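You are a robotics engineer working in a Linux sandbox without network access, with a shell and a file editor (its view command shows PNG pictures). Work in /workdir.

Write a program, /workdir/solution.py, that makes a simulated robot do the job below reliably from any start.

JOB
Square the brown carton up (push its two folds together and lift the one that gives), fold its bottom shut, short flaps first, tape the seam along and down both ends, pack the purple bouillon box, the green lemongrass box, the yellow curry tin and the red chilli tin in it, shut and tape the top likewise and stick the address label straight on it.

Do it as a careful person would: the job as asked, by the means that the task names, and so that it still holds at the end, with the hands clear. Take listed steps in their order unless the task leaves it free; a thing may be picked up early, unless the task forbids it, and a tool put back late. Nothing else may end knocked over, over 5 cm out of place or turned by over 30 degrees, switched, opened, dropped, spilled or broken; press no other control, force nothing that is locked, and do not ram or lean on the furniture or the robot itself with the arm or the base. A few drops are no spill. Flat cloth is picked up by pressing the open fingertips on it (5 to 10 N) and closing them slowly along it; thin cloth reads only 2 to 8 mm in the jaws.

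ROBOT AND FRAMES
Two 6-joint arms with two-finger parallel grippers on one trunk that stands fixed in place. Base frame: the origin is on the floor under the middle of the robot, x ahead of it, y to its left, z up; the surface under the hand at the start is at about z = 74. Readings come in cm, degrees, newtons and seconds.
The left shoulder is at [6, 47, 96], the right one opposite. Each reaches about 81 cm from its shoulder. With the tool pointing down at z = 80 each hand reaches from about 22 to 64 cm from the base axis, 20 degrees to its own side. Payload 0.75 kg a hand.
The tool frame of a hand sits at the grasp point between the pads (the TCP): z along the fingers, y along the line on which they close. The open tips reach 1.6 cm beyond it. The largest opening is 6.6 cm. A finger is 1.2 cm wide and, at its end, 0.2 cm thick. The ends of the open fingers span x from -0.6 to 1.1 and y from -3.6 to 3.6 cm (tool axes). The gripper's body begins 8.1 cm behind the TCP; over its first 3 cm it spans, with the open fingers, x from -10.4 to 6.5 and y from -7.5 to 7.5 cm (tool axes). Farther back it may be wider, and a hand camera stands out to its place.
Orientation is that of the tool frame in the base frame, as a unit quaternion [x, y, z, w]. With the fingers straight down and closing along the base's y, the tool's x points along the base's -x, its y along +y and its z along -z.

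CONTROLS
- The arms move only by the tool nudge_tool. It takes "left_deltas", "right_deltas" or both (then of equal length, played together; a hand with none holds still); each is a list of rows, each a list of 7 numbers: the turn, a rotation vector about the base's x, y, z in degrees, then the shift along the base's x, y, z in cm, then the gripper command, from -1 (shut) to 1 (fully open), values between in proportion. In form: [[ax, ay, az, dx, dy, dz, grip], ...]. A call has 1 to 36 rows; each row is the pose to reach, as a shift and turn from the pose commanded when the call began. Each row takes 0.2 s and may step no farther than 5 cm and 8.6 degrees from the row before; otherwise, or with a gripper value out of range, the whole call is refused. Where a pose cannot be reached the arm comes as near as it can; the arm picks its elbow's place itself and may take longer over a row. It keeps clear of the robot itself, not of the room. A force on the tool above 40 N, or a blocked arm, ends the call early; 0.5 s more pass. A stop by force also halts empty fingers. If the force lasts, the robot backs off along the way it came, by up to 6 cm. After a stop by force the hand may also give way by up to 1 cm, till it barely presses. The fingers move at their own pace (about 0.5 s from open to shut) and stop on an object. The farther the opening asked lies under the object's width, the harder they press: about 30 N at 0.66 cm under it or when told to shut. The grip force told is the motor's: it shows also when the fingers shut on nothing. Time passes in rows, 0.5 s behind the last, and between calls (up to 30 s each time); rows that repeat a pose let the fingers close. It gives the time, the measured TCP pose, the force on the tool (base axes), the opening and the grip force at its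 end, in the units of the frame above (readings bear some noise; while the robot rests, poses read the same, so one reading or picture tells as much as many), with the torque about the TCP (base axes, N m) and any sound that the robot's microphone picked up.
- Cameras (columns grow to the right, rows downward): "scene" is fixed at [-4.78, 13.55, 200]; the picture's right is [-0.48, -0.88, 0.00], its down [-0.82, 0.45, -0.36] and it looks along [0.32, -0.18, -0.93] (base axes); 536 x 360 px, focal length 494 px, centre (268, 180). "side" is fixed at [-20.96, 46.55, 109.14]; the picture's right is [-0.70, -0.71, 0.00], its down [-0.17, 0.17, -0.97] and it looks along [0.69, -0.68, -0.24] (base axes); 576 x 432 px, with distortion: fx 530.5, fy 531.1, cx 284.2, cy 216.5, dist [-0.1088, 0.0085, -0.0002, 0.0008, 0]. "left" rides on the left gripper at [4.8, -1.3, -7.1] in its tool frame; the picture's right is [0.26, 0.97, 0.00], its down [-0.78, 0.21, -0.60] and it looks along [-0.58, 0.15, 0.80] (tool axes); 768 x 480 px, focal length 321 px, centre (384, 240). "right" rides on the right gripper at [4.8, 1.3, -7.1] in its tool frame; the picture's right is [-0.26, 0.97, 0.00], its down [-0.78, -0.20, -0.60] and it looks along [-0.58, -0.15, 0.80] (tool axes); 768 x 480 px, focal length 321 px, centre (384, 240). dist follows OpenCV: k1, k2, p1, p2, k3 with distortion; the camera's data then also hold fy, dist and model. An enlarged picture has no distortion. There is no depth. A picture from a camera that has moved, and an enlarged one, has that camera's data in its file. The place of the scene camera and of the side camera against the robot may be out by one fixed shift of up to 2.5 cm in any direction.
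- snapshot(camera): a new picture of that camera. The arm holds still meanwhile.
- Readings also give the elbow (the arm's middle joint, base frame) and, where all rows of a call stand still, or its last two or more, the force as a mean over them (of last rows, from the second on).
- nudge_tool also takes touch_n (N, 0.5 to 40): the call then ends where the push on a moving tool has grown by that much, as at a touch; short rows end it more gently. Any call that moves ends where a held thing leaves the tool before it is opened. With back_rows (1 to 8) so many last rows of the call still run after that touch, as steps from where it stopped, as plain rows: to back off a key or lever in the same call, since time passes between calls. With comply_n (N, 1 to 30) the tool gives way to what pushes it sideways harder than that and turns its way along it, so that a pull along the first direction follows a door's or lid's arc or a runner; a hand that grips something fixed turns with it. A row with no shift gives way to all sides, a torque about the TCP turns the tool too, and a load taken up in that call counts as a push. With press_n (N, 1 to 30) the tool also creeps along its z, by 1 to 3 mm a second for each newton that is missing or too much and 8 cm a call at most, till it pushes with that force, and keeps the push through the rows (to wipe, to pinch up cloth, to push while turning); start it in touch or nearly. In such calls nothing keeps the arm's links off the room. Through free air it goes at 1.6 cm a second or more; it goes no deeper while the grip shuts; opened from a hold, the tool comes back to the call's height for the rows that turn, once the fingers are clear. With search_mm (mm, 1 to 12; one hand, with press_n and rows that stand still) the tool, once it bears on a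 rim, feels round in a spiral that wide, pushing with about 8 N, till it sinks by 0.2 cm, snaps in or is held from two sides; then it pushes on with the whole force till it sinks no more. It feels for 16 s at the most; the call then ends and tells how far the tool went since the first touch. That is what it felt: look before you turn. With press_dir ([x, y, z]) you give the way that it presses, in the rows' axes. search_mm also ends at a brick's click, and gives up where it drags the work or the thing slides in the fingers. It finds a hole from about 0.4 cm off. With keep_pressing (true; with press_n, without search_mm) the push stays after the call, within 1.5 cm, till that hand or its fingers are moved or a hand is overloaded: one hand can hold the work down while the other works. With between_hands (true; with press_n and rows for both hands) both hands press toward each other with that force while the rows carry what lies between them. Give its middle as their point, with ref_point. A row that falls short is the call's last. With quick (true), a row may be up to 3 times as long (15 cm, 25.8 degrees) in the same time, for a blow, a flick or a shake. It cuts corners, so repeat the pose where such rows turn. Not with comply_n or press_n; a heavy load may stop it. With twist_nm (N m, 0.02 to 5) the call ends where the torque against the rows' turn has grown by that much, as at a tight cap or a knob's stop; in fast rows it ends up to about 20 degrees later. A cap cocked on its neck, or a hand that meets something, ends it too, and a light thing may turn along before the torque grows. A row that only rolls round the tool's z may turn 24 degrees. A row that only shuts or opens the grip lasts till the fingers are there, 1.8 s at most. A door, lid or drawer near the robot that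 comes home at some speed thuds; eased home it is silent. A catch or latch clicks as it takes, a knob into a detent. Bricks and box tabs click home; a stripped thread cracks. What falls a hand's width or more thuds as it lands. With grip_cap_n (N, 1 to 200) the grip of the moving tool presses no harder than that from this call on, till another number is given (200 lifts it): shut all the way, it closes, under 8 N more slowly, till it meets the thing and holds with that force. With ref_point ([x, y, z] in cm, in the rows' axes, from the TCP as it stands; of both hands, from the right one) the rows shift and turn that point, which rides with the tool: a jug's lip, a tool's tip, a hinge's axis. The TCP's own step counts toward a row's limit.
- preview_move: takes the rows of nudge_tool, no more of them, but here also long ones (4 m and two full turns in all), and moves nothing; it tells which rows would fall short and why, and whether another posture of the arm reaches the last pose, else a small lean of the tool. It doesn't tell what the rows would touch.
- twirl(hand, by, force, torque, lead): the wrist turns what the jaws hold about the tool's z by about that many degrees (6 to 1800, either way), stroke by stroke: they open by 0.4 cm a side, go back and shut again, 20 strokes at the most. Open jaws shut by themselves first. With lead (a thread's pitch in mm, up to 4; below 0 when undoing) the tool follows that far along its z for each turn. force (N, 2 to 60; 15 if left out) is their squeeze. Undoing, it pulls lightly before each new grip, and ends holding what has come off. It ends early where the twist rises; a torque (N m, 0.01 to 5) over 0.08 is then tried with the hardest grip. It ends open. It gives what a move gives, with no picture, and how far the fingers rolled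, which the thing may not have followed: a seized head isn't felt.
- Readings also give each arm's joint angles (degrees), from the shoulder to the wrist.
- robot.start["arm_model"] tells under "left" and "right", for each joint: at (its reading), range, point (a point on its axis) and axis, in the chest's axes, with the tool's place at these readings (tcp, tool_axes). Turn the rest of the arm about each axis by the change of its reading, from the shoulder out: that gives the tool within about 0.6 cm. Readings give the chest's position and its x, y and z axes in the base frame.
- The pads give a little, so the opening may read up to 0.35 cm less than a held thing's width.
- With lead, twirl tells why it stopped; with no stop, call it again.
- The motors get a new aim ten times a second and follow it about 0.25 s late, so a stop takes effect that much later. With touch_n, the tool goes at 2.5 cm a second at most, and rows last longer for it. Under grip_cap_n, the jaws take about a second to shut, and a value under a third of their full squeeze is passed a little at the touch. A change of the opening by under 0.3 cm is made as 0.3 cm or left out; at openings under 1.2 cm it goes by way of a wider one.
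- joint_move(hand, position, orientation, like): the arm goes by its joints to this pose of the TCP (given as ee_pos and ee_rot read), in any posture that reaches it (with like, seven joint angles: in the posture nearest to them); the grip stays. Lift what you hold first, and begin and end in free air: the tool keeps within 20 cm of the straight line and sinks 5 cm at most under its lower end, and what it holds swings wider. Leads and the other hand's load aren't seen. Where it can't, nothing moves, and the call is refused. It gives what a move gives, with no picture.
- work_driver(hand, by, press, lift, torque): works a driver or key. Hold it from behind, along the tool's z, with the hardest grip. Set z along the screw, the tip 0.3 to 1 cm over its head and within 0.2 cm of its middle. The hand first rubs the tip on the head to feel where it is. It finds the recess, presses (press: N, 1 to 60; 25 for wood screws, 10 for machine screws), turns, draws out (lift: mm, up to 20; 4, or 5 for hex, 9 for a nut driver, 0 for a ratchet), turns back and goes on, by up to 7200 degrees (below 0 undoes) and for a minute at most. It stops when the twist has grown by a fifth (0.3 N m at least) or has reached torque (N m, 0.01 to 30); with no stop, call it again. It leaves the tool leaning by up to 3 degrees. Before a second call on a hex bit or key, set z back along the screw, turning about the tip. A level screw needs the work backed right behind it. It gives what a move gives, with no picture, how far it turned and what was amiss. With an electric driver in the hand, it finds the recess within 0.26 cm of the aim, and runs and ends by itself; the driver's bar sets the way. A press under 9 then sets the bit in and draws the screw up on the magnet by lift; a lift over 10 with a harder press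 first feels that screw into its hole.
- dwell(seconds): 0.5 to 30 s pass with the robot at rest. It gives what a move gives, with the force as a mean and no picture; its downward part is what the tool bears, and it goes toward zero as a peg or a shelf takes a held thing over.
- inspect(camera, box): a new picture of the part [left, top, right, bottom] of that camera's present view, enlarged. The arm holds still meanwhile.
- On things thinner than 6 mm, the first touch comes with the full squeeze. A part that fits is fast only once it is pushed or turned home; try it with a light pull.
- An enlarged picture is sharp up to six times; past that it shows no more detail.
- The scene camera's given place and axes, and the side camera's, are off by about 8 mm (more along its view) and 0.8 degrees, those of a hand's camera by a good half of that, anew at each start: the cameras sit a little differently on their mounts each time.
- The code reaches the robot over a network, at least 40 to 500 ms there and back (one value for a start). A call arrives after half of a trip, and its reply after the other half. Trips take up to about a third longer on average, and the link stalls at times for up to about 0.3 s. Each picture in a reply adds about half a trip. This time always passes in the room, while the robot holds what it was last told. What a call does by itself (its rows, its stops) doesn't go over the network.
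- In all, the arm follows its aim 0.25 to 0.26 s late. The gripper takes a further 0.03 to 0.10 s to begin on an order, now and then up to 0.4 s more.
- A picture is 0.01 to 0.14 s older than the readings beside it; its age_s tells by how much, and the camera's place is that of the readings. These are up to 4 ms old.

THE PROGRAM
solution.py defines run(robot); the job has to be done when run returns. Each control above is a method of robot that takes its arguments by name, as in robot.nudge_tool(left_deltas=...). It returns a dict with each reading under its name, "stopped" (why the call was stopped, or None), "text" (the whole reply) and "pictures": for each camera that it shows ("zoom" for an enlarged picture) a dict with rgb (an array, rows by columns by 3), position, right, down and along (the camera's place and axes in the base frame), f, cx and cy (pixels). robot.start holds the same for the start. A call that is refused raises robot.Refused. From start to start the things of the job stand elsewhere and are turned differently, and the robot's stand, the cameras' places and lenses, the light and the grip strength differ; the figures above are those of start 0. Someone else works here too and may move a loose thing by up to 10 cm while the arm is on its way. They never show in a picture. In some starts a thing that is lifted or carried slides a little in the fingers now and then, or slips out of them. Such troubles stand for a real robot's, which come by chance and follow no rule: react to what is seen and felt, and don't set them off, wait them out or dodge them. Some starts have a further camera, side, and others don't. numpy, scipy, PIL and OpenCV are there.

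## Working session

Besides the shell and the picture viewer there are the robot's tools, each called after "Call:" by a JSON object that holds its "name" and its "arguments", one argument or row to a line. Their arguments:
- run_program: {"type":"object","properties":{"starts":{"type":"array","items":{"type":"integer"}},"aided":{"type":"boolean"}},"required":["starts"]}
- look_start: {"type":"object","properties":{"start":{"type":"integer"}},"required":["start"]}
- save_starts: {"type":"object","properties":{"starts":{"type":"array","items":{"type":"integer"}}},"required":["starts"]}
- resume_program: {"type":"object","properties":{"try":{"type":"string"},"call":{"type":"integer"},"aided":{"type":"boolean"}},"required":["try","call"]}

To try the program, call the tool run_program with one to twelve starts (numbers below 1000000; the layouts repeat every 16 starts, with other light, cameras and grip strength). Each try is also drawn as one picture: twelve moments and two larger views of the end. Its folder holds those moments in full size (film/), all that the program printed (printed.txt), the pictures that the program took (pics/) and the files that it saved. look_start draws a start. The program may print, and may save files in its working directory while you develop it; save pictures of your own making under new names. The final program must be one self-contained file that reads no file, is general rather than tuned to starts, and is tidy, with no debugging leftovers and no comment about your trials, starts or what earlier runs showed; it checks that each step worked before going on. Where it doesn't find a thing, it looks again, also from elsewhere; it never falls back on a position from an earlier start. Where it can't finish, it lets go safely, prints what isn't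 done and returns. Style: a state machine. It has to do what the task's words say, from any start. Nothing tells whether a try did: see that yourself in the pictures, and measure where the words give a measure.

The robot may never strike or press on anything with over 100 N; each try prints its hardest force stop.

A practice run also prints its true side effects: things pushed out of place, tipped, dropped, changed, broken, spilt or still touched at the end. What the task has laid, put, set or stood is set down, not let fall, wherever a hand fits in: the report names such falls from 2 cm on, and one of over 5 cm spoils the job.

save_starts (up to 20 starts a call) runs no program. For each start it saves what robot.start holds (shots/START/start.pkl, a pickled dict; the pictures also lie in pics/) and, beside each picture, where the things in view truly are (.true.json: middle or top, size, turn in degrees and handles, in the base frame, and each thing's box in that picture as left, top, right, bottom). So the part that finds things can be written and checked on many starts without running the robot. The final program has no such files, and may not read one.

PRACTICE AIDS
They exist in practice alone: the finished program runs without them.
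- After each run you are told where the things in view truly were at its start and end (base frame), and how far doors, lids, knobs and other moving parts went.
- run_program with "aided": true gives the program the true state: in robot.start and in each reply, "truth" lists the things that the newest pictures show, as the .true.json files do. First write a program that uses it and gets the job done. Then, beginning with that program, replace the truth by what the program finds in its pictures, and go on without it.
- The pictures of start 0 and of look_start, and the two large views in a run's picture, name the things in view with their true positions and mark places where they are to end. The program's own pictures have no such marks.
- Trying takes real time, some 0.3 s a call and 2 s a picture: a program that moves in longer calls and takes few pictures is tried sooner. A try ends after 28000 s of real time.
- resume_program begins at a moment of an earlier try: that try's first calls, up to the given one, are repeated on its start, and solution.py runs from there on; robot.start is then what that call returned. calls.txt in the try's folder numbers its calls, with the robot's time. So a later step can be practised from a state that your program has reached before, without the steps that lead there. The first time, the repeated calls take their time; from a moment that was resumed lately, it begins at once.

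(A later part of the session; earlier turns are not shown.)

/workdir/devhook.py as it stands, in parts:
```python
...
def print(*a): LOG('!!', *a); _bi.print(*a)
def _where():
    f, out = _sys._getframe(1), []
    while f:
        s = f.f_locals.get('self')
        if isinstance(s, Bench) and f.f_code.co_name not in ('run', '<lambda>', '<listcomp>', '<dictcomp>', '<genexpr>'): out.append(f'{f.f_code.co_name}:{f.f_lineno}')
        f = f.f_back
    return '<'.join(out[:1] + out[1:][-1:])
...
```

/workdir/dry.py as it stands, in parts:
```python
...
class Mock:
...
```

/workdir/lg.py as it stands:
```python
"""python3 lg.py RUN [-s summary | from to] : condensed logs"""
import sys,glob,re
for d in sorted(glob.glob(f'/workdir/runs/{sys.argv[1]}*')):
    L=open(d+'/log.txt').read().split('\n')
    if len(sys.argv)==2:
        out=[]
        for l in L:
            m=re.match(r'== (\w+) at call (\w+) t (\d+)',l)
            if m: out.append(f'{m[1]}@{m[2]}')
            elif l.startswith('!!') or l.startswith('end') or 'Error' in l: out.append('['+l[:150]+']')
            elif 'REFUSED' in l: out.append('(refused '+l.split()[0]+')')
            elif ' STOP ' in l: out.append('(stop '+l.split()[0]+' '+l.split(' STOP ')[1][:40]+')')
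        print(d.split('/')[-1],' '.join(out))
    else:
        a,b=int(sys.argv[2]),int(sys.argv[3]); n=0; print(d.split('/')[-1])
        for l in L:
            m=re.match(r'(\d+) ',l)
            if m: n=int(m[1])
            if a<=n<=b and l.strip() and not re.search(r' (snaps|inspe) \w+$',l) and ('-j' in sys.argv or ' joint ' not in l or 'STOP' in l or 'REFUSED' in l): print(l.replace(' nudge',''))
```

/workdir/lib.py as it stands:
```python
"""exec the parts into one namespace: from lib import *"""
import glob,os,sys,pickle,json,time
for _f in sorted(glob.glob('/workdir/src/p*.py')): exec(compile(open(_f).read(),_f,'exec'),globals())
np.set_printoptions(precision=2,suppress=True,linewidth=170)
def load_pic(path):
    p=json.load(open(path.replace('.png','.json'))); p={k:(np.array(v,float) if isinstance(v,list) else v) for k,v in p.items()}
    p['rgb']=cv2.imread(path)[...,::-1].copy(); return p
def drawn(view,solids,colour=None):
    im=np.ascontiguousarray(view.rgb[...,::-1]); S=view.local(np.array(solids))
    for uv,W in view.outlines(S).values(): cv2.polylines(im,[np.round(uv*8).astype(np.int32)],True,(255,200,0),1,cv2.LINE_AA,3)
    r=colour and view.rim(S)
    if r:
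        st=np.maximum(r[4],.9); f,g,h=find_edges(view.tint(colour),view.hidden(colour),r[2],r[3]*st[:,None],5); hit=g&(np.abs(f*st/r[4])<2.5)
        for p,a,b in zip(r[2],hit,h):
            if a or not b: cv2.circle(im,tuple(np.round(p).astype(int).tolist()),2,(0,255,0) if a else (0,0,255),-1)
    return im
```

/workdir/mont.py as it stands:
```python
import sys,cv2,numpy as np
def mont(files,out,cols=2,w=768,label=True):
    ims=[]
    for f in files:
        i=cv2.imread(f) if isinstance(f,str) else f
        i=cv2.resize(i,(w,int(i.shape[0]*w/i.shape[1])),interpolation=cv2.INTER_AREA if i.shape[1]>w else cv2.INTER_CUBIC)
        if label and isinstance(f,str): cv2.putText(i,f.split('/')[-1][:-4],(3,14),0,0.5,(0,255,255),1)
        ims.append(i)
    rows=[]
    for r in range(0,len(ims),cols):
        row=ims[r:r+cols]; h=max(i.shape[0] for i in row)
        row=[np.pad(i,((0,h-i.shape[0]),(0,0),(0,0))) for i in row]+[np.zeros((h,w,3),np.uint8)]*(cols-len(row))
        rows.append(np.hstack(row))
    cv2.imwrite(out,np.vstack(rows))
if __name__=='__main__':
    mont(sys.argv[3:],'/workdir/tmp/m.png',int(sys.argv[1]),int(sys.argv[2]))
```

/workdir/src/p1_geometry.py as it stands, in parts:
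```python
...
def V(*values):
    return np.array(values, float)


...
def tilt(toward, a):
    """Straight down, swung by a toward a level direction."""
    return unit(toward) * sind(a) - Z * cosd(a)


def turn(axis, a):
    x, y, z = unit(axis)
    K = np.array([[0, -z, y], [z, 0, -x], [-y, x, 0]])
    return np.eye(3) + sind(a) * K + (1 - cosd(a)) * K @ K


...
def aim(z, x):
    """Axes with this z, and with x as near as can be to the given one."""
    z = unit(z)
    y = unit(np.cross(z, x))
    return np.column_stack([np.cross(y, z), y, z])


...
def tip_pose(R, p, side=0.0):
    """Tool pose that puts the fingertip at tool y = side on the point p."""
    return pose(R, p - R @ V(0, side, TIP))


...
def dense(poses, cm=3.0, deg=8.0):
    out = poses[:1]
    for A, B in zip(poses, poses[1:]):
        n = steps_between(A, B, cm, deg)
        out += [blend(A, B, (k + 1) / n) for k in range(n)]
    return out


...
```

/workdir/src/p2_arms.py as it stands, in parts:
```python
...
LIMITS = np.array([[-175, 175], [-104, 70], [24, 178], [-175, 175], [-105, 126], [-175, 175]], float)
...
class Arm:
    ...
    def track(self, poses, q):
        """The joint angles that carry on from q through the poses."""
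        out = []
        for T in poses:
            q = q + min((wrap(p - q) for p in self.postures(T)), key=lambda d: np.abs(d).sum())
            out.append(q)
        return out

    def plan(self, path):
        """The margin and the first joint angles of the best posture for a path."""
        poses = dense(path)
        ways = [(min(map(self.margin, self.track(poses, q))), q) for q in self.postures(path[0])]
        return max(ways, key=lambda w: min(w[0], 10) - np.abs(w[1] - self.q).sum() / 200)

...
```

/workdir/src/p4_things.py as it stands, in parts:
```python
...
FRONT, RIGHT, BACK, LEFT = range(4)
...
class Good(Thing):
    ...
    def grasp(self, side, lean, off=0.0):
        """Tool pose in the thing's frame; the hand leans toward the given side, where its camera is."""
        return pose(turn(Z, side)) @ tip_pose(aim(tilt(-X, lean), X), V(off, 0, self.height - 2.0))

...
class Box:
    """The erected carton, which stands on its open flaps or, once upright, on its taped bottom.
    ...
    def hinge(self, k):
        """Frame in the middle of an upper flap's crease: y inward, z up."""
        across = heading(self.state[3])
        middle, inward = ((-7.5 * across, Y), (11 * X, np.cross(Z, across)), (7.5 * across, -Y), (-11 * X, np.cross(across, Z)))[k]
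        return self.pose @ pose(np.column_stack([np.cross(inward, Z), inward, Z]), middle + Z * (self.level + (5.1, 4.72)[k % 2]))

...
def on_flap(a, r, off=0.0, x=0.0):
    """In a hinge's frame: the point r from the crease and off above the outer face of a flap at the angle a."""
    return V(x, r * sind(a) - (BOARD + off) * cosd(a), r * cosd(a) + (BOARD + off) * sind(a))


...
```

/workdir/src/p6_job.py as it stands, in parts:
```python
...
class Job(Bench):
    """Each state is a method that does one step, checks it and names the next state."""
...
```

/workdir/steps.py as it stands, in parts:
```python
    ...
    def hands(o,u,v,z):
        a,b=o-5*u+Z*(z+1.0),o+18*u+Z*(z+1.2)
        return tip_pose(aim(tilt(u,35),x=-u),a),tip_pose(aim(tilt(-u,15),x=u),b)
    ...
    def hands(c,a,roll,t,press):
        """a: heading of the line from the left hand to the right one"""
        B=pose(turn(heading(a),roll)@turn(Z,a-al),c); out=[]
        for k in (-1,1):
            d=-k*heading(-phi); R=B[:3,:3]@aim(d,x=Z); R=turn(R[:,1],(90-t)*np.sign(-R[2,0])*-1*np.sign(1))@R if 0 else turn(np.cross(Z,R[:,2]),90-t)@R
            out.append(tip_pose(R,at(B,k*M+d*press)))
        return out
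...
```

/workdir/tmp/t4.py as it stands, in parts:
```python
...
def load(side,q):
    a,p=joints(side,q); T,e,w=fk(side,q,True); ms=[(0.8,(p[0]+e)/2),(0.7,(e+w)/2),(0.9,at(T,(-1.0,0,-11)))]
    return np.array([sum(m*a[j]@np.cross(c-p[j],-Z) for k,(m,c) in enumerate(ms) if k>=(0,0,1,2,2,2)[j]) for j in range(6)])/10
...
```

```bash
cd /workdir && sed -i "s/f.f_code.co_name not in ('run', /f.f_code.co_name not in ('run', 'g', /" devhook.py; python3 lg.py 076_start21 64 207 | cut -c1-200 | sed 's/<g:1926//' | grep -v "fit.*\(purple\|green\|yellow\|red\) "; ls runs/076_start24/film
```

```text
076_start21
== take_stock at call 64 t 87 cpu 6
    fit 066_020 card share 0.99 n 371 x[37.3 -12.8 -80.4] sd 0.03
      truth front[37.3 -12.5 74.2] yaw -80.0 tilt 0 
    fit 072_025 paper share 1.00 n 90 x[57.2 11.8 -23.8] sd 0.05 | label [57.0, 12.3, 81.5] -114.0 t0
== make_room at call 64 t 87 cpu 6
    fit 076_027 card share 0.99 n 373 x[37.3 -12.8 -80.4] sd 0.03
      truth front[37.3 -12.5 74.2] yaw -80.0 tilt 0 
81 95s take:1100 R1 tip[32.3 -69.4 104.6] lag[0.1 0 0.1] a0 F[1 -1 0] w6.30
83 99s take:1102 R2 tip[56.7 -12.7 79.5] lag[0.1 0.1 0.6] a1 F[-1 -1 2] w6.30
85 100s take:1105 R2 tip[57.1 -12.8 78.2] lag[0.1 0.2 0.2] a1 F[-7 -7 3] w6.30
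86 101s take:1106 R2 tip[57.3 -12.5 78.4] lag[-0.1 0 0.1] a0 F[-5 -6 2] w6.30
87 103s take:1107 R4 tip[57.3 -12.6 75.9] lag[-0.1 0.1 -0.1] a0 F[-5 -4 3] w6.30
88 105s take:1108 R4 tip[57.4 -12.5 75.9] lag[-0.1 0 -0.1] a0 F[-3 -2 2] w4.48
89 107s take:1115 R4 tip[57.2 -12.5 81.1] lag[0.1 0 0.7] a1 F[2 2 -5] w4.48
91 110s set_down:1131 R6 tip[59 -2.9 75.8] lag[0.1 -0.1 -0.2] a0 F[-10 -9 5] w4.48
92 111s release:1124 R2 tip[59 -2.9 75.5] lag[0.1 -0.1 0.1] a0 F[-12 -11 2] w5.57
93 113s set_down:1135 R4 tip[59 -2.8 82.4] lag[0.1 -0.2 0.2] a0 F[-1 -0 -4] w5.57
== make_room at call 95 t 116 cpu 10
    fit 097_033 card share 0.99 n 377 x[37.3 -12.8 -80.4] sd 0.03
      truth front[37.3 -12.5 74.2] yaw -80.0 tilt 0 
102 119s make_room:1329 R1 tip[32.3 -69.3 104.7] lag[0.1 -0.1 -0.1] a0 F[2 -1 -3] w6.58
    fit 104_038 card share 0.89 n 101 x[37.6 -12.8 -80.4] sd 0.10
      truth front[37.3 -12.5 74.2] yaw -80.0 tilt 0 mid[38.6 -19.9 74.7] bw178 bbf0 lw2 btf0 fbf0 ftf0 lbf0 ltf0
105 123s make_room:1332 R3 tip[38.9 -20.1 76.3] lag[-0 -0.1 -0.3] a0 F[-5 -4 3] w6.58
106 124s make_room:1333 R2 tip[39.1 -20 75.9] lag[-0.2 -0.1 -0.2] a0 F[-0 0 3] w6.58
107 125s make_room:1333 R2 tip[39.1 -20 75.7] lag[-0.2 -0.1 -0.4] a0 F[-4 -3 10] w6.58
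108 126s make_room:1333 R2 tip[39.2 -19.9 75.6] lag[-0.3 -0.2 -0.7] a1 F[-7 -6 18] w6.58
109 129s make_room:1335 R10 tip[45.9 -17.5 75.7] lag[0.2 -1.1 -1 ] a1 F[-11 -5 19] w6.55
110 130s make_room:1336 R4 tip[46 -18.8 81.5] lag[0.1 0.2 0.1] a0 F[-0 0 -5] w6.58
    fit 113_039 card share 0.94 n 342 x[43.5 -10.5 -75.8] sd 0.03
      truth front[43.4 -10.1 74.2] yaw -75.0 tilt 0 
== make_room at call 111 t 133 cpu 11
    fit 115_040 card share 0.95 n 339 x[43.5 -10.5 -75.8] sd 0.03
      truth front[43.4 -10.1 74.2] yaw -75.0 tilt 0 
== stand_up at call 111 t 133 cpu 11
120 136s stand_up:1346 R1 tip[32.4 -69.3 104.7] lag[0.1 -0 0 ] a0 F[2 -3 1] w6.58
    fit 122_045 card share 0.93 n 187 x[43.6 -10.2 -75.8] sd 0.07
      truth front[43.4 -10.1 74.2] yaw -75.0 tilt 0 mid[45.3 -17.4 74.7] bbf0 bw178 fbf0 lbf0 lw2 btf0 ftf0 ltf0
123 140s stand_up:1352 R4 tip[35.1 -25.5 77.6] lag[-0.1 -0.2 0.1] a0 F[-3 -2 4] w6.58
124 142s stand_up:1353 R2 tip[35.1 -25.6 77.4] lag[-0.1 -0.2 -0 ] a0 F[0 -2 3] w6.58
125 143s stand_up:1353 R2 tip[35 -25.6 77 ] lag[0.1 -0.1 -0 ] a0 F[-1 -2 4] w6.58
126 144s stand_up:1353 R2 tip[35 -25.7 76.8] lag[0.1 -0.1 -0.2] a1 F[-6 -6 13] w6.55
127 145s stand_up:1353 R2 tip[35 -25.7 76.8] lag[0.1 -0.1 -0.5] a1 F[-16 -10 28] w6.47
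128 146s stand_up:1355 R3 tip[35 -25.5 77.2] lag[0.1 -0.3 -0.1] a0 F[-2 -2 3] w6.58
129 147s stand_up:1356 R2 tip[34.9 -26 77 ] lag[0.2 0 0 ] a0 F[1 3 4] w6.58
130 148s stand_up:1356 R2 tip[35.2 -25.8 77.2] lag[0.1 -0 -0.1] a0 F[-1 -2 -4] w6.58
131 150s stand_up:1357 R8 tip[38.1 -25.1 77.2] lag[0.3 0.1 -0.1] a0 F[-4 -3 3] w6.58
132 157s stand_up:1358 R29 tip[48.7 -22.3 95.2] lag[0.4 0.1 0.3] a1 F[-6 -5 -1] w6.58
133 160s stand_up:1360 R15 tip[46.6 -22.9 93.2] lag[0.3 0.1 -0.1] a1 F[5 4 -0] w0.25
134 163s stand_up:1363 R8 tip[45.5 -23.2 98.7] lag[0.2 0.1 0.4] a0 F[-8 -6 -3] w0.25
135 164s stand_up:1364 R2 tip[45.5 -23.2 98.4] lag[0.2 0.1 0.3] a1 F[2 1 4] w0.25
136 165s stand_up:1365 R2 tip[45.5 -23.3 98.3] lag[0.2 0.1 0.3] a1 F[2 1 3] w1.43
137 167s stand_up:1366 R7 tip[45.5 -23.2 95.4] lag[0.2 0.1 0.2] a0 F[0 0 4] w1.43
138 168s stand_up:1367 R3 tip[45.5 -23.2 95.4] lag[0.2 0.1 0.3] a0 F[0 -1 6] w0.25
== square at call 138 t 168 cpu 12
139 171s square:1380 R9 tip[42.9 -11 102.1] lag[0 -0 0.4] a1 F[-10 -10 -7] w0.25
140 172s square:1387 L1 tip[33.4 69.6 105.2] lag[0 0 -0.1] a0 F[-0 -0 1] w0.00
143 178s square:1389 L5 tip[29.5 4.2 96.7] lag[0.3 -0 0.4] a1 F[4 -3 -3] w0.00
144 184s square:1392 L28 tip[37.5 -16.4 96.5] lag[1.9 1.1 0.7] a2 F[-8 11 2] w0.00
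145 186s square:1393 L8 tip[26 -8.2 96.6] lag[-0.3 0.1 0.5] a1 F[2 -8 -4] w0.00
146 190s square:1392 L18 tip[37.3 -16.5 96.6] lag[2.1 1.1 0.6] a2 F[-6 9 1] w0.00
147 193s square:1393 L8 tip[26 -8.3 96.6] lag[-0.3 0.2 0.6] a1 F[2 -7 -4] w0.00
148 197s square:1392 L18 tip[37.3 -16.5 96.6] lag[2.1 1.1 0.6] a2 F[-6 9 1] w0.00
149 199s square:1393 L8 tip[26 -8.3 96.7] lag[-0.3 0.1 0.4] a1 F[2 -8 -5] w0.00
150 200s square:1395 L3 tip[23 -4.2 97 ] lag[-0.2 0.1 0.2] a1 F[2 -6 -5] w0.00
151 203s square:1397 L11 tip[20 9.9 101.5] lag[-0.2 0.1 -0.3] a1 F[1 -5 -5] w0.00 R11 tip[43.4 -8 95.4] lag[0.2 0 0 ] a1 F[1 0 4] w0.25
152 205s square:1398 R2 tip[43.3 -7.9 95 ] lag[0.3 -0 0.4] a1 F[3 3 3] w4.03
153 206s square:1399 R5 tip[43.5 -8 102.1] lag[0.2 0 0.1] a1 F[9 8 3] w4.03
    fit 157_046 card share 0.91 n 200 x[39.8 -15.1 -42.1 89.5 -0.3 0.1 0.6 -0.2 0.6 0.1 0. 0.5] sd 0.10
      truth front[34.6 -20.4 86.6] yaw -42.0 tilt 90 
== short_flaps at call 156 t 213 cpu 12
    fit 158_047 card share 0.94 n 210 x[39.8 -15.1 -42.1 89.4 -0.3 0.1 0.5 -0.2 0.7 -2. 0. 0.6] sd 0.09
      truth front[34.6 -20.4 86.6] yaw -42.0 tilt 90 
159 215s pinch_flap:1419 R1 tip[32.3 -69.3 104.9] lag[0.1 -0.1 -0.2] a0 F[4 -4 2] w5.04
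    fit 162_048 card share 0.92 n 229 x[39.9 -15. -42.2 89.5 -0.7 -0.2 1.4 -0.4 -0.1 -3. -1. 0.1] sd 0.08
      truth front[34.6 -20.4 86.6] yaw -42.0 tilt 90 mid[39.8 -14.7 86.6] rbf-1 bbf-1 fbf0 rw90 bw90 lbf0 rtf-0 lw90 btf0
163 219s pinch_flap:1422 R4 tip[47.9 -22.6 96.5] lag[0.2 0.1 0.1] a0 F[9 6 2] w5.04
164 221s pinch_flap:1423 R2 tip[47.9 -22.7 96.4] lag[0.2 0.1 0.2] a0 F[2 2 -0] w0.25
165 224s short_flaps:1450 R11 tip[45.1 -19.6 95 ] lag[0 -0.1 -0.2] a1 F[2 1 3] w0.25
166 226s short_flaps:1451 R6 tip[46.8 -21.5 96.4] lag[0 0.2 -0 ] a0 F[-2 -2 -4] w0.25
167 227s short_flaps:1452 R1 tip[46.8 -21.3 96.6] lag[0 0.1 -0.3] a1 F[-1 -1 -3] w6.58
168 228s short_flaps:1453 R3 tip[47.6 -22 101.1] lag[-0.1 0.1 -0 ] a0 F[-9 -6 -4] w6.58
    fit 170_049 card share 0.90 n 245 x[40.1 -15. -40.9 87.8 -2.4 19.1 2.7 0.5 -1.7 -3. -2. -0. ] sd 0.08
      truth front[34.8 -20.6 86.6] yaw -41.0 tilt 90 mid[40. -15. 86.6] rbf19 bbf-1 fbf0 bw92 lbf0 rtf-0 lw88 btf0 ftf0
171 230s short_flaps:1456 L1 tip[33.4 69.5 105.2] lag[-0 -0 -0.1] a0 F[3 1 -0] w6.58 R1 tip[47.6 -22 101.1] lag[-0.1 0.1 -0 ] a0 F[-8 -6 -3] w6.58
    fit 178_050 card share 0.95 n 443 x[39.9 -15.1 -41.4 89. -1.3 16.8 1.3 1.3 0. -0.2 1.1 2.9] sd 0.04
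      truth front[34.8 -20.6 86.6] yaw -41.0 tilt 90 mid[40. -15. 86.6] rbf19 lw88 lbf0 ltf-0 rw88 fbf0 bbf-1 bw92 rtf-0
179 241s short_flaps:1468 L7 tip[28.3 -6.8 87.9] lag[-0.1 0.1 0.2] a0 F[-2 8 1] w6.58 R7 tip[49.7 -25.9 95.9] lag[0.1 -0 0 ] a0 F[2 1 3] w6.58
180 247s short_flaps:1478 R24 tip[46.6 -22.8 87 ] lag[-0.1 -0 -0.3] a0 F[-10 -5 3] w2.58
    fit 182_051 card share 0.95 n 331 x[39.9 -15.1 -40.7 88.7 -2. 151.9 1.9 0.7 -0.7 -3.2 1.1 2. ] sd 0.05
      truth front[34.7 -20.6 86.6] yaw -40.0 tilt 90 mid[39.9 -14.9 86.6] rbf154 rw88 lw88 lbf0 rtf-0 ltf-0 bw92 fbf0 bbf-1
183 249s short_flaps:1475 L5 tip[26.7 -5.3 94.2] lag[0 -0.3 0.5] a1 F[1 -2 -4] w6.58
184 255s short_flaps:1478 L26 tip[31.2 -9.5 86.8] lag[-0.1 -0.1 -0.1] a0 F[7 -12 2] w2.74
185 259s short_flaps:1481 L13 tip[32.3 -10.6 97.3] lag[0.1 -0.1 0.3] a0 F[-6 13 -5] w6.61 R13 tip[45.3 -21.9 98 ] lag[0.1 0 -0.5] a1 F[-4 -2 -3] w6.61
186 260s short_flaps:1484 L4 tip[27 -5.7 100.1] lag[0.2 -0.2 0.4] a1 F[5 -12 1] w6.61 R4 tip[47.7 -26.7 99.6] lag[0.1 0 -0.1] a0 F[-13 -4 -4] w6.61
    fit 189_052 card share 0.87 n 481 x[39.7 -15.1 -40.1 88.3 -1.7 92.5 1.3 91.2 -0.4 0.8 1.1 1.2] sd 0.04
      truth front[34.5 -20.7 86.6] yaw -39.0 tilt 90 mid[39.6 -14.9 86.6] rbf95 lbf92 rw87 lw87 fbf-1 bbf-1 bw93 rtf-0 ltf-0
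== long_flaps at call 186 t 260 cpu 14
190 262s long_flaps:1502 L1 tip[26.9 -5.7 100.2] lag[0.2 -0.2 0.3] a1 F[2 -7 0] w5.01 R1 tip[47.8 -26.6 99.4] lag[-0.1 -0 0.1] a0 F[-13 -4 -4] w6.61
    fit 197_053 card share 0.89 n 458 x[39.6 -15.2 -39.9 88.1 0.2 94.2 -1.4 91.2 1. -2.9 1.1 0.2] sd 0.05
      truth front[34.5 -20.7 86.6] yaw -39.0 tilt 90 mid[39.6 -14.9 86.6] fbf-1 bbf-1 lbf92 lw87 rbf95 bw93 ftf0 rw87 ltf-0
198 272s long_flaps:1509 L6 tip[40.8 -6 96.8] lag[0.1 -0.2 0.1] a1 F[-4 8 -0] w5.01 R6 tip[32.6 -25.4 96.1] lag[-0.1 -0.1 -0.2] a0 F[-5 -4 -1] w6.61
199 273s long_flaps:1510 L2 tip[40.8 -6 96.9] lag[0.1 -0.1 0.1] a1 F[-4 6 0] w0.25
200 274s long_flaps:1513 L2 tip[40.9 -6.2 96.9] lag[-0.2 -0.2 0.1] a1 F[-2 4 -0] w0.25
201 279s long_flaps:1514 R20 tip[37.8 -20 90.6] lag[-0.6 -0 -0.6] a2 F[3 1 7] w6.61
202 282s long_flaps:1515 L13 tip[38.2 -10 96.2] lag[-1.4 -1 -2.6] a5 F[-5 20 19] w0.28
203 286s long_flaps:1518 L15 tip[33.8 -14.6 92.4] lag[1.4 1.4 -3.4] a5 F[1 -9 16] w4.45
204 287s long_flaps:1519 R5 tip[35.2 -22.1 100.7] lag[0.1 -0.2 -0.7] a1 F[0 -0 -4] w6.61
    fit 207_054 card share 0.87 n 373 x[40.9 -14.7 -38.2 87.9 90.8 87. 99.8 90.2 2.3 -2.5 1.1 2.1] sd 0.04
      truth front[36.1 -20.4 86.6] yaw -37.0 tilt 90 mid[41. -14.4 86.6] lbf90 fbf90 lw88 bbf80 rbf93 bw92 ltf-0 ftf2 rw88
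== fetch_gun at call 205 t 290 cpu 15
stopped
end t 290 cpu 15
00_0s.png
01_6s.png
02_24s.png
03_38s.png
04_58s.png
05_69s.png
06_87s.png
07_99s.png
08_104s.png
09_118s.png
10_140s.png
11_158s.png
```

View /workdir/runs/076_start21/film.png

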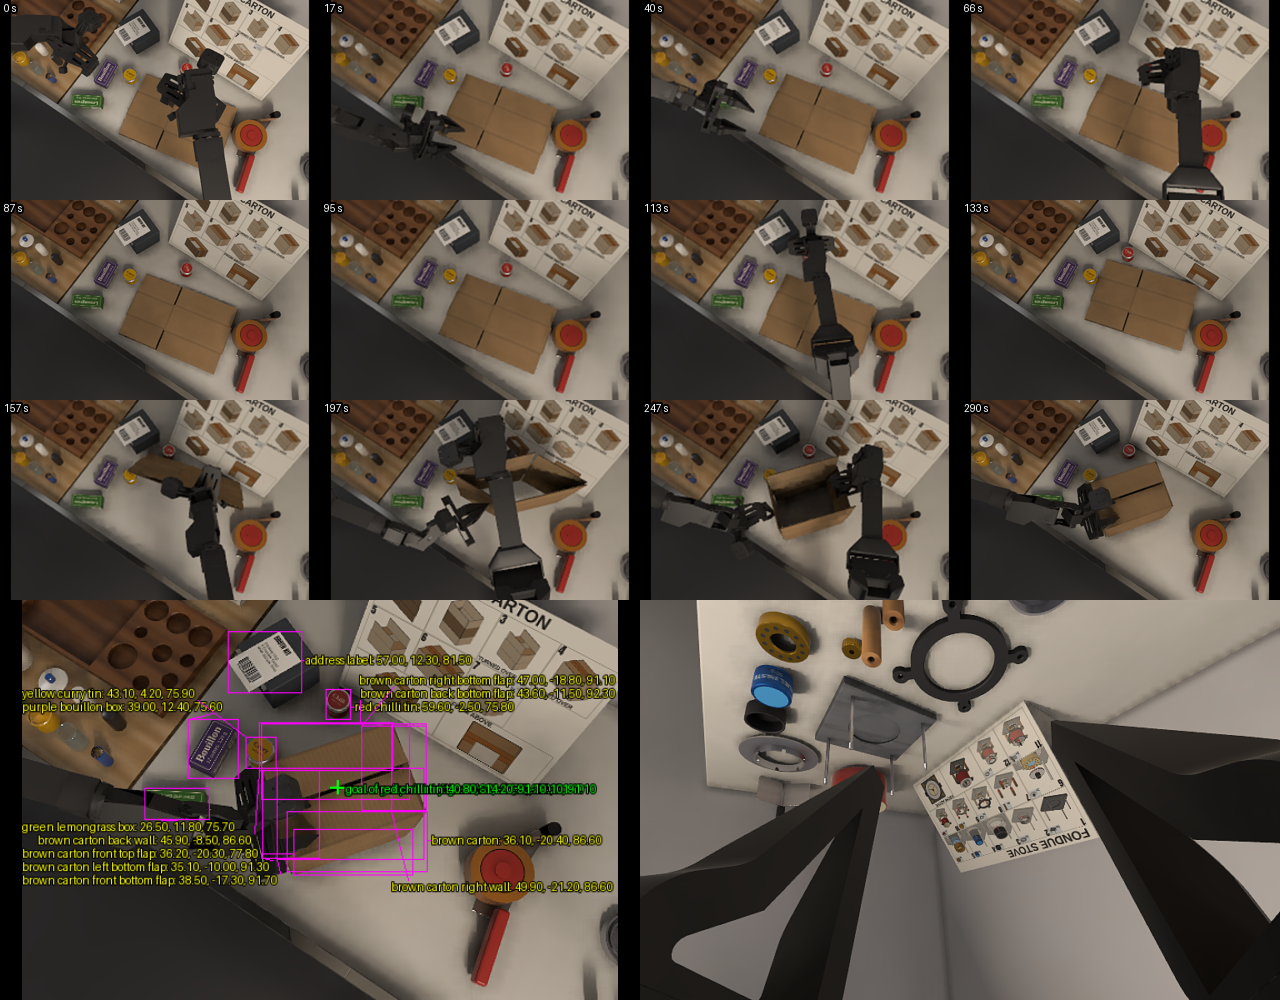

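```bash
cd /workdir && python3 lg.py 076_start17 36 50 -j | cut -c1-260 | sed 's/<g:1926//'; python3 lg.py 076_start16 81 96 | cut -c1-200| sed 's/<g:1926//' | grep -v fit; python3 lg.py 076_start16 150 241 | cut -c1-200 | sed 's/<g:1926//' | grep -v "fit.*\(purple\|green\|yellow\|red\) " | grep -v "square:\|clear:"; cd runs/076_start21; python3 ../../mont.py 2 640 f207_054_0.jpg f207_054_1.jpg
```

```text
076_start17
36 46s park:995 joint L0 tip[32.8 69.4 104.9] q[-41 -24 119 2 51 -2]
37 48s calibrate:1246 joint R0 tip[28.5 -47.5 100 ] q[-22 7 108 24 115 -37]
38 49s calibrate:1247 dwell
    fit 039_011 card share 0.97 n 191
40 calibrate:1246 joint_move REFUSED it found no way there; nothing moved
41 51s calibrate:1246 joint R0 tip[21.5 -45.6 99 ] q[-46 -8 136 36 108 -29]
42 calibrate:1246 joint_move REFUSED it found no way there; nothing moved
43 52s calibrate:1246 joint R0 tip[20.1 -43.3 97.7] q[-58 -16 151 41 103 -25]
44 calibrate:1246 joint_move REFUSED it found no way there; nothing moved
    calibrate:1246 travel:370 swing:360 swing:360 swing:358
      truth front[ 32.6 -17.5  74.2] yaw -98.0 tilt 0 mid[ 31.6 -24.9  74.7] bbf0 rw2 bw178 rtf-0 btf0
!! calibrate: the arm found no way
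48 53s clear:1204<let_go:1212 R2 tip[20.1 -43.2 97.7] lag[0 -0 0] a0 F[0 -2 -3] w6.60
49 54s clear:1204<let_go:1212 L2 tip[32.8 69.2 104.8] lag[-0 0 0] a0 F[3 1 2] w6.60
50 56s park:995<let_go:1212 joint R0 tip[32.8 -68.3 104 ] q[-39 -24 121 1 52 -1]
== survey at call 50 t 56 cpu 4
076_start16
81 108s take:1100 L1 tip[33.3 70 104.9] lag[0 0 -0] a0 F[2 1 1] w6.60
84 113s take:1102 L2 tip[44.9 1.8 79.5] lag[0.2 -0.3 0.8] a1 F[-6 6 2] w6.60
86 114s take:1105 L2 tip[44.6 2.2 77.9] lag[0.3 -0.1 0.7] a1 F[4 -5 2] w6.56
87 116s take:1106 L2 tip[44.9 2.1 78.4] lag[0.3 -0.1 0.7] a1 F[-3 2 -2] w6.60
88 117s take:1107 L4 tip[44.8 1.5 76.8] lag[0.4 0.5 -0.4] a1 F[0 -2 4] w6.56
89 119s take:1108 L4 tip[45 1.9 76.3] lag[0.3 0.1 0.1] a0 F[-2 1 4] w5.08
90 121s take:1115 L4 tip[45.2 2.1 81.9] lag[0 -0.1 0.5] a0 F[4 -4 1] w2.48 STOP stopped in row 4 (left hand): the held thing left the tool; the commanded pose is now the measured one
    make_room:1321 <genexpr>:1321 move_aside:1148 move_good:1138 take:1115 shift:328 move:325 move:438 play:421
      truth front[ 40.5 -16.9  74.2] yaw -94.0 tilt 0 lw2 ltf0 lbf0 ftf0 fbf0
!! make_room: stopped in row 4 (left hand): the held thing left the tool; the commanded pose is now the measured one
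!! while letting go: lost the yellow curry tin
94 124s clear:1204<let_go:1212 R2 tip[32.7 -69.6 104.8] lag[0 0 0] a0 F[0 -0 1] w6.60
95 125s clear:1204<let_go:1212 L2 tip[45.3 2.1 82 ] lag[-0.1 0 -0.1] a0 F[8 -9 -3] w2.50
076_start16
    fit 151_050 card share 1.00 n 96 x[41. -16.8 -95.5] sd 0.11
      truth front[40.5 -16.9 74.2] yaw -94.0 tilt 0 mid[40. -24.4 74.7] bw178 bbf0 btf0 lw2 fbf0 ftf0 rbf-0 lbf0 ltf0
152 196s make_room:1332 R3 tip[40.2 -24.5 75.6] lag[0.1 0.2 0.4] a1 F[-4 -2 3] w6.60
153 198s make_room:1333 R2 tip[40.3 -24.2 75.6] lag[0 -0 0] a0 F[-3 -2 2] w6.60
154 199s make_room:1333 R2 tip[40.4 -24.1 75.6] lag[-0.1 -0.1 -0.3] a0 F[-3 -3 9] w6.60
155 202s make_room:1335 R10 tip[46 -23.6 75.6] lag[0.2 -1 -0.6] a1 F[-10 -3 12] w6.60
156 203s make_room:1336 R4 tip[46.1 -24.6 82 ] lag[0.1 -0 0 ] a0 F[0 -1 -5] w6.60
    fit 159_051 card share 0.94 n 370 x[45.8 -16.6 -91.3] sd 0.02
      truth front[45.5 -16.3 74.2] yaw -91.0 tilt 0 
== make_room at call 157 t 205 cpu 12
    fit 161_052 card share 0.94 n 366 x[45.8 -16.6 -91.3] sd 0.03
      truth front[45.5 -16.3 74.2] yaw -91.0 tilt 0 
== stand_up at call 157 t 205 cpu 12
166 210s stand_up:1346 R1 tip[32.8 -69.7 104.9] lag[0.1 0 -0 ] a0 F[3 -3 2] w6.60
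    fit 168_057 card share 1.00 n 199 x[45.9 -16.3 -91.3] sd 0.06
      truth front[45.5 -16.3 74.2] yaw -91.0 tilt 0 mid[45.5 -23.8 74.7] bbf0 rbf-0 bw178 fbf0 lbf0 lw2 btf0 ftf0 ltf0
169 216s stand_up:1352 R4 tip[33.5 -28.8 77.7] lag[0.1 -0.2 -0 ] a0 F[-1 -2 5] w6.60
170 217s stand_up:1353 R2 tip[33.5 -28.9 77.3] lag[0.1 -0.1 0 ] a0 F[-1 -2 4] w6.60
171 218s stand_up:1353 R2 tip[33.5 -29 76.9] lag[0.1 -0 0 ] a0 F[-1 -2 3] w6.60
172 219s stand_up:1353 R2 tip[33.4 -28.9 76.7] lag[0.1 -0.1 -0.1] a0 F[-7 -4 13] w6.53
173 220s stand_up:1353 R2 tip[33.4 -28.9 76.7] lag[0.2 -0.1 -0.4] a1 F[-13 -7 24] w6.39
174 222s stand_up:1355 R3 tip[33.4 -28.8 77 ] lag[0.1 -0.2 0 ] a0 F[-0 -1 4] w6.60
175 223s stand_up:1356 R2 tip[33.5 -29.3 76.9] lag[0.1 0.1 0.1] a0 F[0 4 -4] w6.60
176 224s stand_up:1356 R2 tip[33.8 -28.9 77.3] lag[-0.1 -0.1 -0.2] a0 F[0 -3 -6] w6.60
177 227s stand_up:1357 R8 tip[36.8 -29 77.1] lag[0.1 -0 -0 ] a0 F[-3 -3 4] w6.60
178 233s stand_up:1358 R29 tip[47.8 -29.4 95.2] lag[0.2 0.1 0.2] a0 F[-4 -2 -1] w6.60
179 237s stand_up:1360 R15 tip[45.5 -29.6 92.9] lag[0.2 0.4 0.1] a0 F[6 4 0] w0.27
180 239s stand_up:1363 R8 tip[44.5 -29.4 98.8] lag[0 0.2 0.2] a1 F[-7 -4 -2] w0.26
181 241s stand_up:1364 R2 tip[44.4 -29.3 98.4] lag[0.2 0 0.1] a1 F[0 -1 5] w0.26
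182 242s stand_up:1365 R2 tip[44.4 -29.4 98.3] lag[0.2 0.1 0.2] a1 F[-1 0 2] w1.36
183 244s stand_up:1366 R7 tip[44.3 -29.4 95.4] lag[0.2 0.2 0.1] a1 F[1 1 3] w1.38
184 246s stand_up:1367 R3 tip[44.3 -29.5 95.3] lag[0.2 0.2 0.2] a1 F[-2 -1 4] w0.27
== square at call 184 t 246 cpu 12
    fit 203_058 card share 0.98 n 195 x[40.4 -16. -42. 88.1 -0.9 -0. 1.2 0. 2.3 0. 0. -0.3] sd 0.16
      truth front[34.9 -21.1 86.6] yaw -41.0 tilt 90 
== short_flaps at call 202 t 294 cpu 13
    fit 204_059 card share 0.98 n 196 x[40.4 -16. -42. 88.1 -0.7 0.1 1. 0. 2.5 0. 0. -0.4] sd 0.16
      truth front[34.9 -21.1 86.6] yaw -41.0 tilt 90 
205 297s pinch_flap:1419 R1 tip[32.7 -69.5 104.9] lag[0.1 -0.1 0 ] a0 F[2 -3 -2] w4.96
    fit 208_060 card share 0.78 n 250 x[40.4 -15.8 -42. 88.3 -1.6 -0.1 2.1 0. 1.8 1.1 -4.6 0.3] sd 0.11
      truth front[34.9 -21.1 86.6] yaw -41.0 tilt 90 mid[40.1 -15.5 86.6] rbf-1 fbf0 bbf-1 rw88 bw92 lbf0 rtf-0 lw88 ftf0
209 302s pinch_flap:1422 R4 tip[48.5 -23.5 96.1] lag[0.2 0.2 0.5] a1 F[3 2 -1] w4.96
210 303s pinch_flap:1423 R2 tip[48.5 -23.4 96.2] lag[0.1 0.1 0.4] a1 F[2 1 -1] w0.26
211 306s short_flaps:1450 R11 tip[45.8 -20.3 95.1] lag[-0.1 -0.2 -0.2] a1 F[0 -0 3] w0.27
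212 308s short_flaps:1451 R6 tip[47.6 -22.1 96.2] lag[-0.2 0 0.2] a0 F[1 -1 -4] w0.26
213 310s short_flaps:1452 R1 tip[47.5 -22 96.3] lag[-0.2 -0.1 0.1] a0 F[2 2 -2] w6.60
214 311s short_flaps:1453 R3 tip[48.2 -22.6 101.3] lag[-0.1 -0 -0.2] a1 F[-7 -5 -3] w6.60
    fit 216_061 card share 0.73 n 297 x[40.5 -15.7 -40.4 86.9 -3. 18.2 3.5 0.5 0.5 1.1 -5.1 1.9] sd 0.06
      truth front[35.1 -21.2 86.6] yaw -40.0 tilt 90 mid[40.3 -15.6 86.6] rbf19 bbf-1 fbf0 rw87 bw93 lbf0 rtf-0 lw87 btf-0
217 314s short_flaps:1456 L1 tip[33.3 69.9 105.1] lag[-0.1 0 -0.1] a0 F[3 3 1] w6.60 R1 tip[48.2 -22.6 101.3] lag[-0.1 -0.1 -0.2] a1 F[-6 -4 -3] w6.60
    fit 224_062 card share 0.97 n 402 x[40.6 -15.8 -40.3 86.8 -3. 18.9 3.4 2.6 0.5 0.4 -1.5 1.5] sd 0.06
      truth front[35.1 -21.2 86.6] yaw -40.0 tilt 90 mid[40.3 -15.6 86.6] rbf19 lw87 lbf0 ltf-0 rw87 fbf0 bbf-1 bw93 rtf-0
225 326s short_flaps:1468 L6 tip[28.7 -7.6 87.6] lag[0.2 0.1 0.6] a1 F[-2 8 1] w6.60 R6 tip[50.7 -26.6 95.9] lag[-0 0.1 0 ] a0 F[4 2 3] w6.60
226 332s short_flaps:1478 R24 tip[47.5 -23.2 87.1] lag[-0.2 -0.2 -0.4] a1 F[-5 -2 4] w2.70
    fit 228_063 card share 0.83 n 331 x[40.8 -15.5 -40.2 87.3 -4.5 151.1 4. -0.3 -1.1 0.4 -1.5 1.7] sd 0.07
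      truth front[35.3 -21.2 86.6] yaw -40.0 tilt 90 mid[40.5 -15.5 86.6] rbf151 rw87 lw87 lbf0 rtf-0 ltf-0 bw93 fbf0 bbf-2
229 334s short_flaps:1475 L5 tip[27.8 -5.9 94.8] lag[-0.1 -0.2 -0.1] a0 F[1 -2 -5] w6.60
230 341s short_flaps:1478 L27 tip[32.2 -10.1 87.2] lag[-0.1 -0 -0.5] a1 F[7 -12 1] w2.77
231 344s short_flaps:1481 L14 tip[33.3 -11 97.4] lag[-0.1 -0.1 0.1] a0 F[-7 13 -3] w6.60 R14 tip[46.4 -22.3 97.3] lag[-0.2 0 0.2] a0 F[-2 -1 -3] w6.54
232 346s short_flaps:1484 L4 tip[28.2 -6.2 100.2] lag[-0.1 -0.2 0.3] a0 F[5 -11 2] w6.60 R4 tip[48.7 -27.3 99.7] lag[-0.2 0.1 -0.2] a1 F[-12 -4 -4] w6.54
    fit 235_064 card share 0.81 n 528 x[40.6 -16.1 -37.1 87.7 -6.4 91.3 4.8 80. -4.6 0.4 -1.5 1.2] sd 0.04
      truth front[35.3 -22.1 86.6] yaw -36.0 tilt 90 mid[40.1 -16.1 86.6] rbf92 lbf81 rw87 fbf-1 lw87 bbf-1 bw93 rtf-0 ltf-0
== long_flaps at call 232 t 346 cpu 15
236 349s long_flaps:1502 L1 tip[28.1 -6.1 100.2] lag[-0.1 -0.3 0.4] a0 F[2 -4 -2] w5.00 R1 tip[48.7 -27.3 99.7] lag[-0.2 0.1 -0.2] a1 F[-8 -2 -2] w6.54
    long_flaps:1506 goto:376
      truth front[ 35.3 -22.1  86.6] yaw -36.0 tilt 90 mid[ 40.1 -16.1  86.6] fbf-1 lbf81 lw87 rbf92 bbf-1 ftf-0 rw87 bw93 ltf-0
!! long_flaps out of the left arm's reach
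stopped
end t 352 cpu 15
```

View /workdir/tmp/m.png

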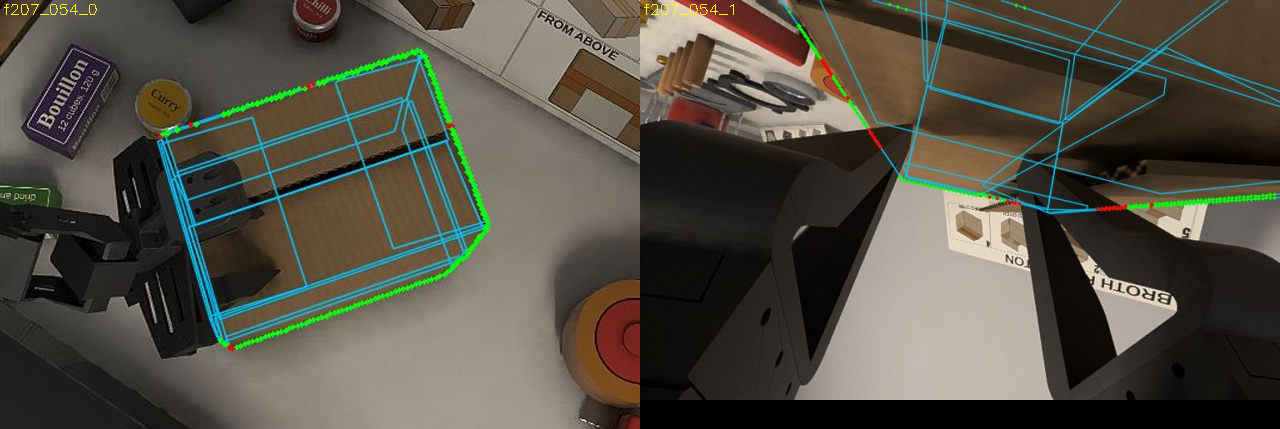

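```bash
cd /workdir && export OMP_NUM_THREADS=1 OPENBLAS_NUM_THREADS=1
python3 - <<'E'
import pickle,numpy as np
L=pickle.load(open('tmp/lay.pkl','rb'))
for n in (7,9,12,13): print(n,{k[:8]:np.round(v).tolist() for k,v in L[n].items() if any(w in k for w in('bouil','lemon','curry','chilli','label'))})
E
cat > tmp/t12.py <<'E'
import sys; sys.path.insert(0,'/workdir')
from dry import *
J=Job(Mock(8)); L,R=J.hands.arms
def back(box,a,roll,width,y=None,z=None):
    Rm=aim(tilt(-X,45),X); p=on_flap(a,5.3,0,5) if y is None else V(5,y,z)
    return box.hinge(BACK)@tip_pose(turn(X,-roll)@Rm,p,-np.sign(Rm[1,1])*width/2)
for up in (0,1):
  print('upright',up)
  for yaw in (-48,-42,-36):
    for y in (-13,-14,-15,-16,-17):
        row=[]
        for x in (38,39,40,41,42):
            b=Box((x,y,yaw),90,up); path=[back(b,0,0,0),back(b,70,70,0),back(b,0,42,2.7,7.2,1),back(b,0,0,4.5,5.8,-3)]
            m,q=L.plan(path); tr=np.array(L.track(dense(path),q)); j=np.unravel_index(np.minimum(tr-LIMITS[:,0],LIMITS[:,1]-tr).argmin(),tr.shape)
            row.append(f'{m:5.1f}(q{j[1]})')
        print(yaw,y,*row)
E
python3 tmp/t12.py
```

```text
7 {'purple b': [27.0, -8.0, 107.0], 'green le': [26.0, 12.0, -57.0], 'yellow c': [42.0, 2.0, -106.0], 'red chil': [44.0, 13.0, 22.0], 'address ': [56.0, 8.0, -66.0], 'label fe': [58.0, 9.0, -66.0]}
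9 {'purple b': [27.0, -9.0, -124.0], 'green le': [29.0, 9.0, 153.0], 'yellow c': [45.0, 7.0, -115.0], 'red chil': [37.0, 18.0, 82.0], 'address ': [57.0, 9.0, -103.0]}
12 {'purple b': [28.0, 4.0, -11.0], 'green le': [28.0, 15.0, -58.0], 'yellow c': [43.0, 3.0, -108.0], 'red chil': [42.0, 13.0, 168.0], 'address ': [53.0, 12.0, -93.0]}
13 {'purple b': [34.0, -1.0, 157.0], 'green le': [33.0, 11.0, -48.0], 'yellow c': [44.0, -6.0, -116.0], 'red chil': [53.0, 10.0, -53.0], 'address ': [61.0, 7.0, -93.0]}
upright 0
-48 -13  18.6(q1)  18.5(q1)  18.5(q1)  18.5(q1)  18.7(q1)
-48 -14  19.7(q1)  19.2(q1)  18.8(q1)  18.3(q1)  17.7(q1)
-48 -15  17.4(q1)  16.9(q1)  16.4(q1)  15.9(q1)  15.3(q1)
-48 -16  14.9(q1)  14.4(q1)  13.8(q1)  13.2(q1)  12.5(q1)
-48 -17  12.0(q1)  11.5(q1)  10.8(q1)  10.1(q1)   9.3(q1)
-42 -13  16.8(q1)  16.3(q1)  15.8(q1)  15.3(q1)  14.7(q1)
-42 -14  14.2(q1)  13.7(q1)  13.1(q1)  12.5(q1)  11.9(q1)
-42 -15  11.2(q1)  10.6(q1)  10.0(q1)   9.3(q1)   8.5(q1)
-42 -16   7.6(q1)   7.0(q1)   6.2(q1)   5.2(q1)   4.2(q1)
-42 -17   2.8(q1)   0.3(q2)  -3.0(q2)  -9.6(q2)  -9.7(q2)
-36 -13  10.0(q1)   9.4(q1)   8.8(q1)   8.1(q1)   7.2(q1)
-36 -14   6.1(q1)   5.4(q1)   4.5(q1)   3.5(q1)   1.5(q2)
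-36 -15  -3.4(q2)  -8.3(q2)  -9.7(q2)  -9.7(q2)  -9.7(q2)
-36 -16  -9.7(q2)  -9.7(q2)  -9.7(q2)  -9.7(q2)  -9.7(q2)
-36 -17  -9.7(q2)  -9.7(q2)  -9.7(q2)  -9.7(q2)  -9.7(q2)
upright 1
-48 -13  11.7(q1)  11.4(q1)  11.2(q1)  11.0(q1)  10.9(q1)
-48 -14  11.8(q1)  11.4(q1)  11.0(q1)  10.5(q1)   9.9(q1)
-48 -15   9.6(q1)   9.2(q1)   8.7(q1)   8.2(q1)   7.6(q1)
-48 -16   7.2(q1)   6.7(q1)   6.2(q1)   5.6(q1)   5.0(q1)
-48 -17   4.5(q1)   3.9(q1)   3.3(q1)   2.6(q1)   1.8(q1)
-42 -13   9.0(q1)   8.6(q1)   8.2(q1)   7.6(q1)   7.1(q1)
-42 -14   6.5(q1)   6.1(q1)   5.6(q1)   5.0(q1)   4.3(q1)
-42 -15   3.7(q1)   3.1(q1)   2.5(q1)   1.8(q1)   1.1(q1)
-42 -16   0.2(q1)  -0.5(q1)  -1.3(q1)  -2.2(q1)  -3.3(q1)
-42 -17  -4.8(q1)  -5.9(q1)  -7.4(q1)  -9.9(q1) -11.3(q1)
-36 -13   2.5(q1)   2.0(q1)   1.3(q1)   0.6(q1)  -0.2(q1)
-36 -14  -1.4(q1)  -2.1(q1)  -3.0(q1)  -4.0(q1)  -5.4(q1)
-36 -15  -7.6(q1)  -9.6(q1) -11.3(q1) -11.3(q1) -11.3(q1)
-36 -16 -11.2(q1) -11.2(q1) -11.2(q1) -11.2(q1) -11.2(q1)
-36 -17 -11.2(q1) -11.2(q1) -11.2(q1) -11.1(q1) -11.1(q1)
```

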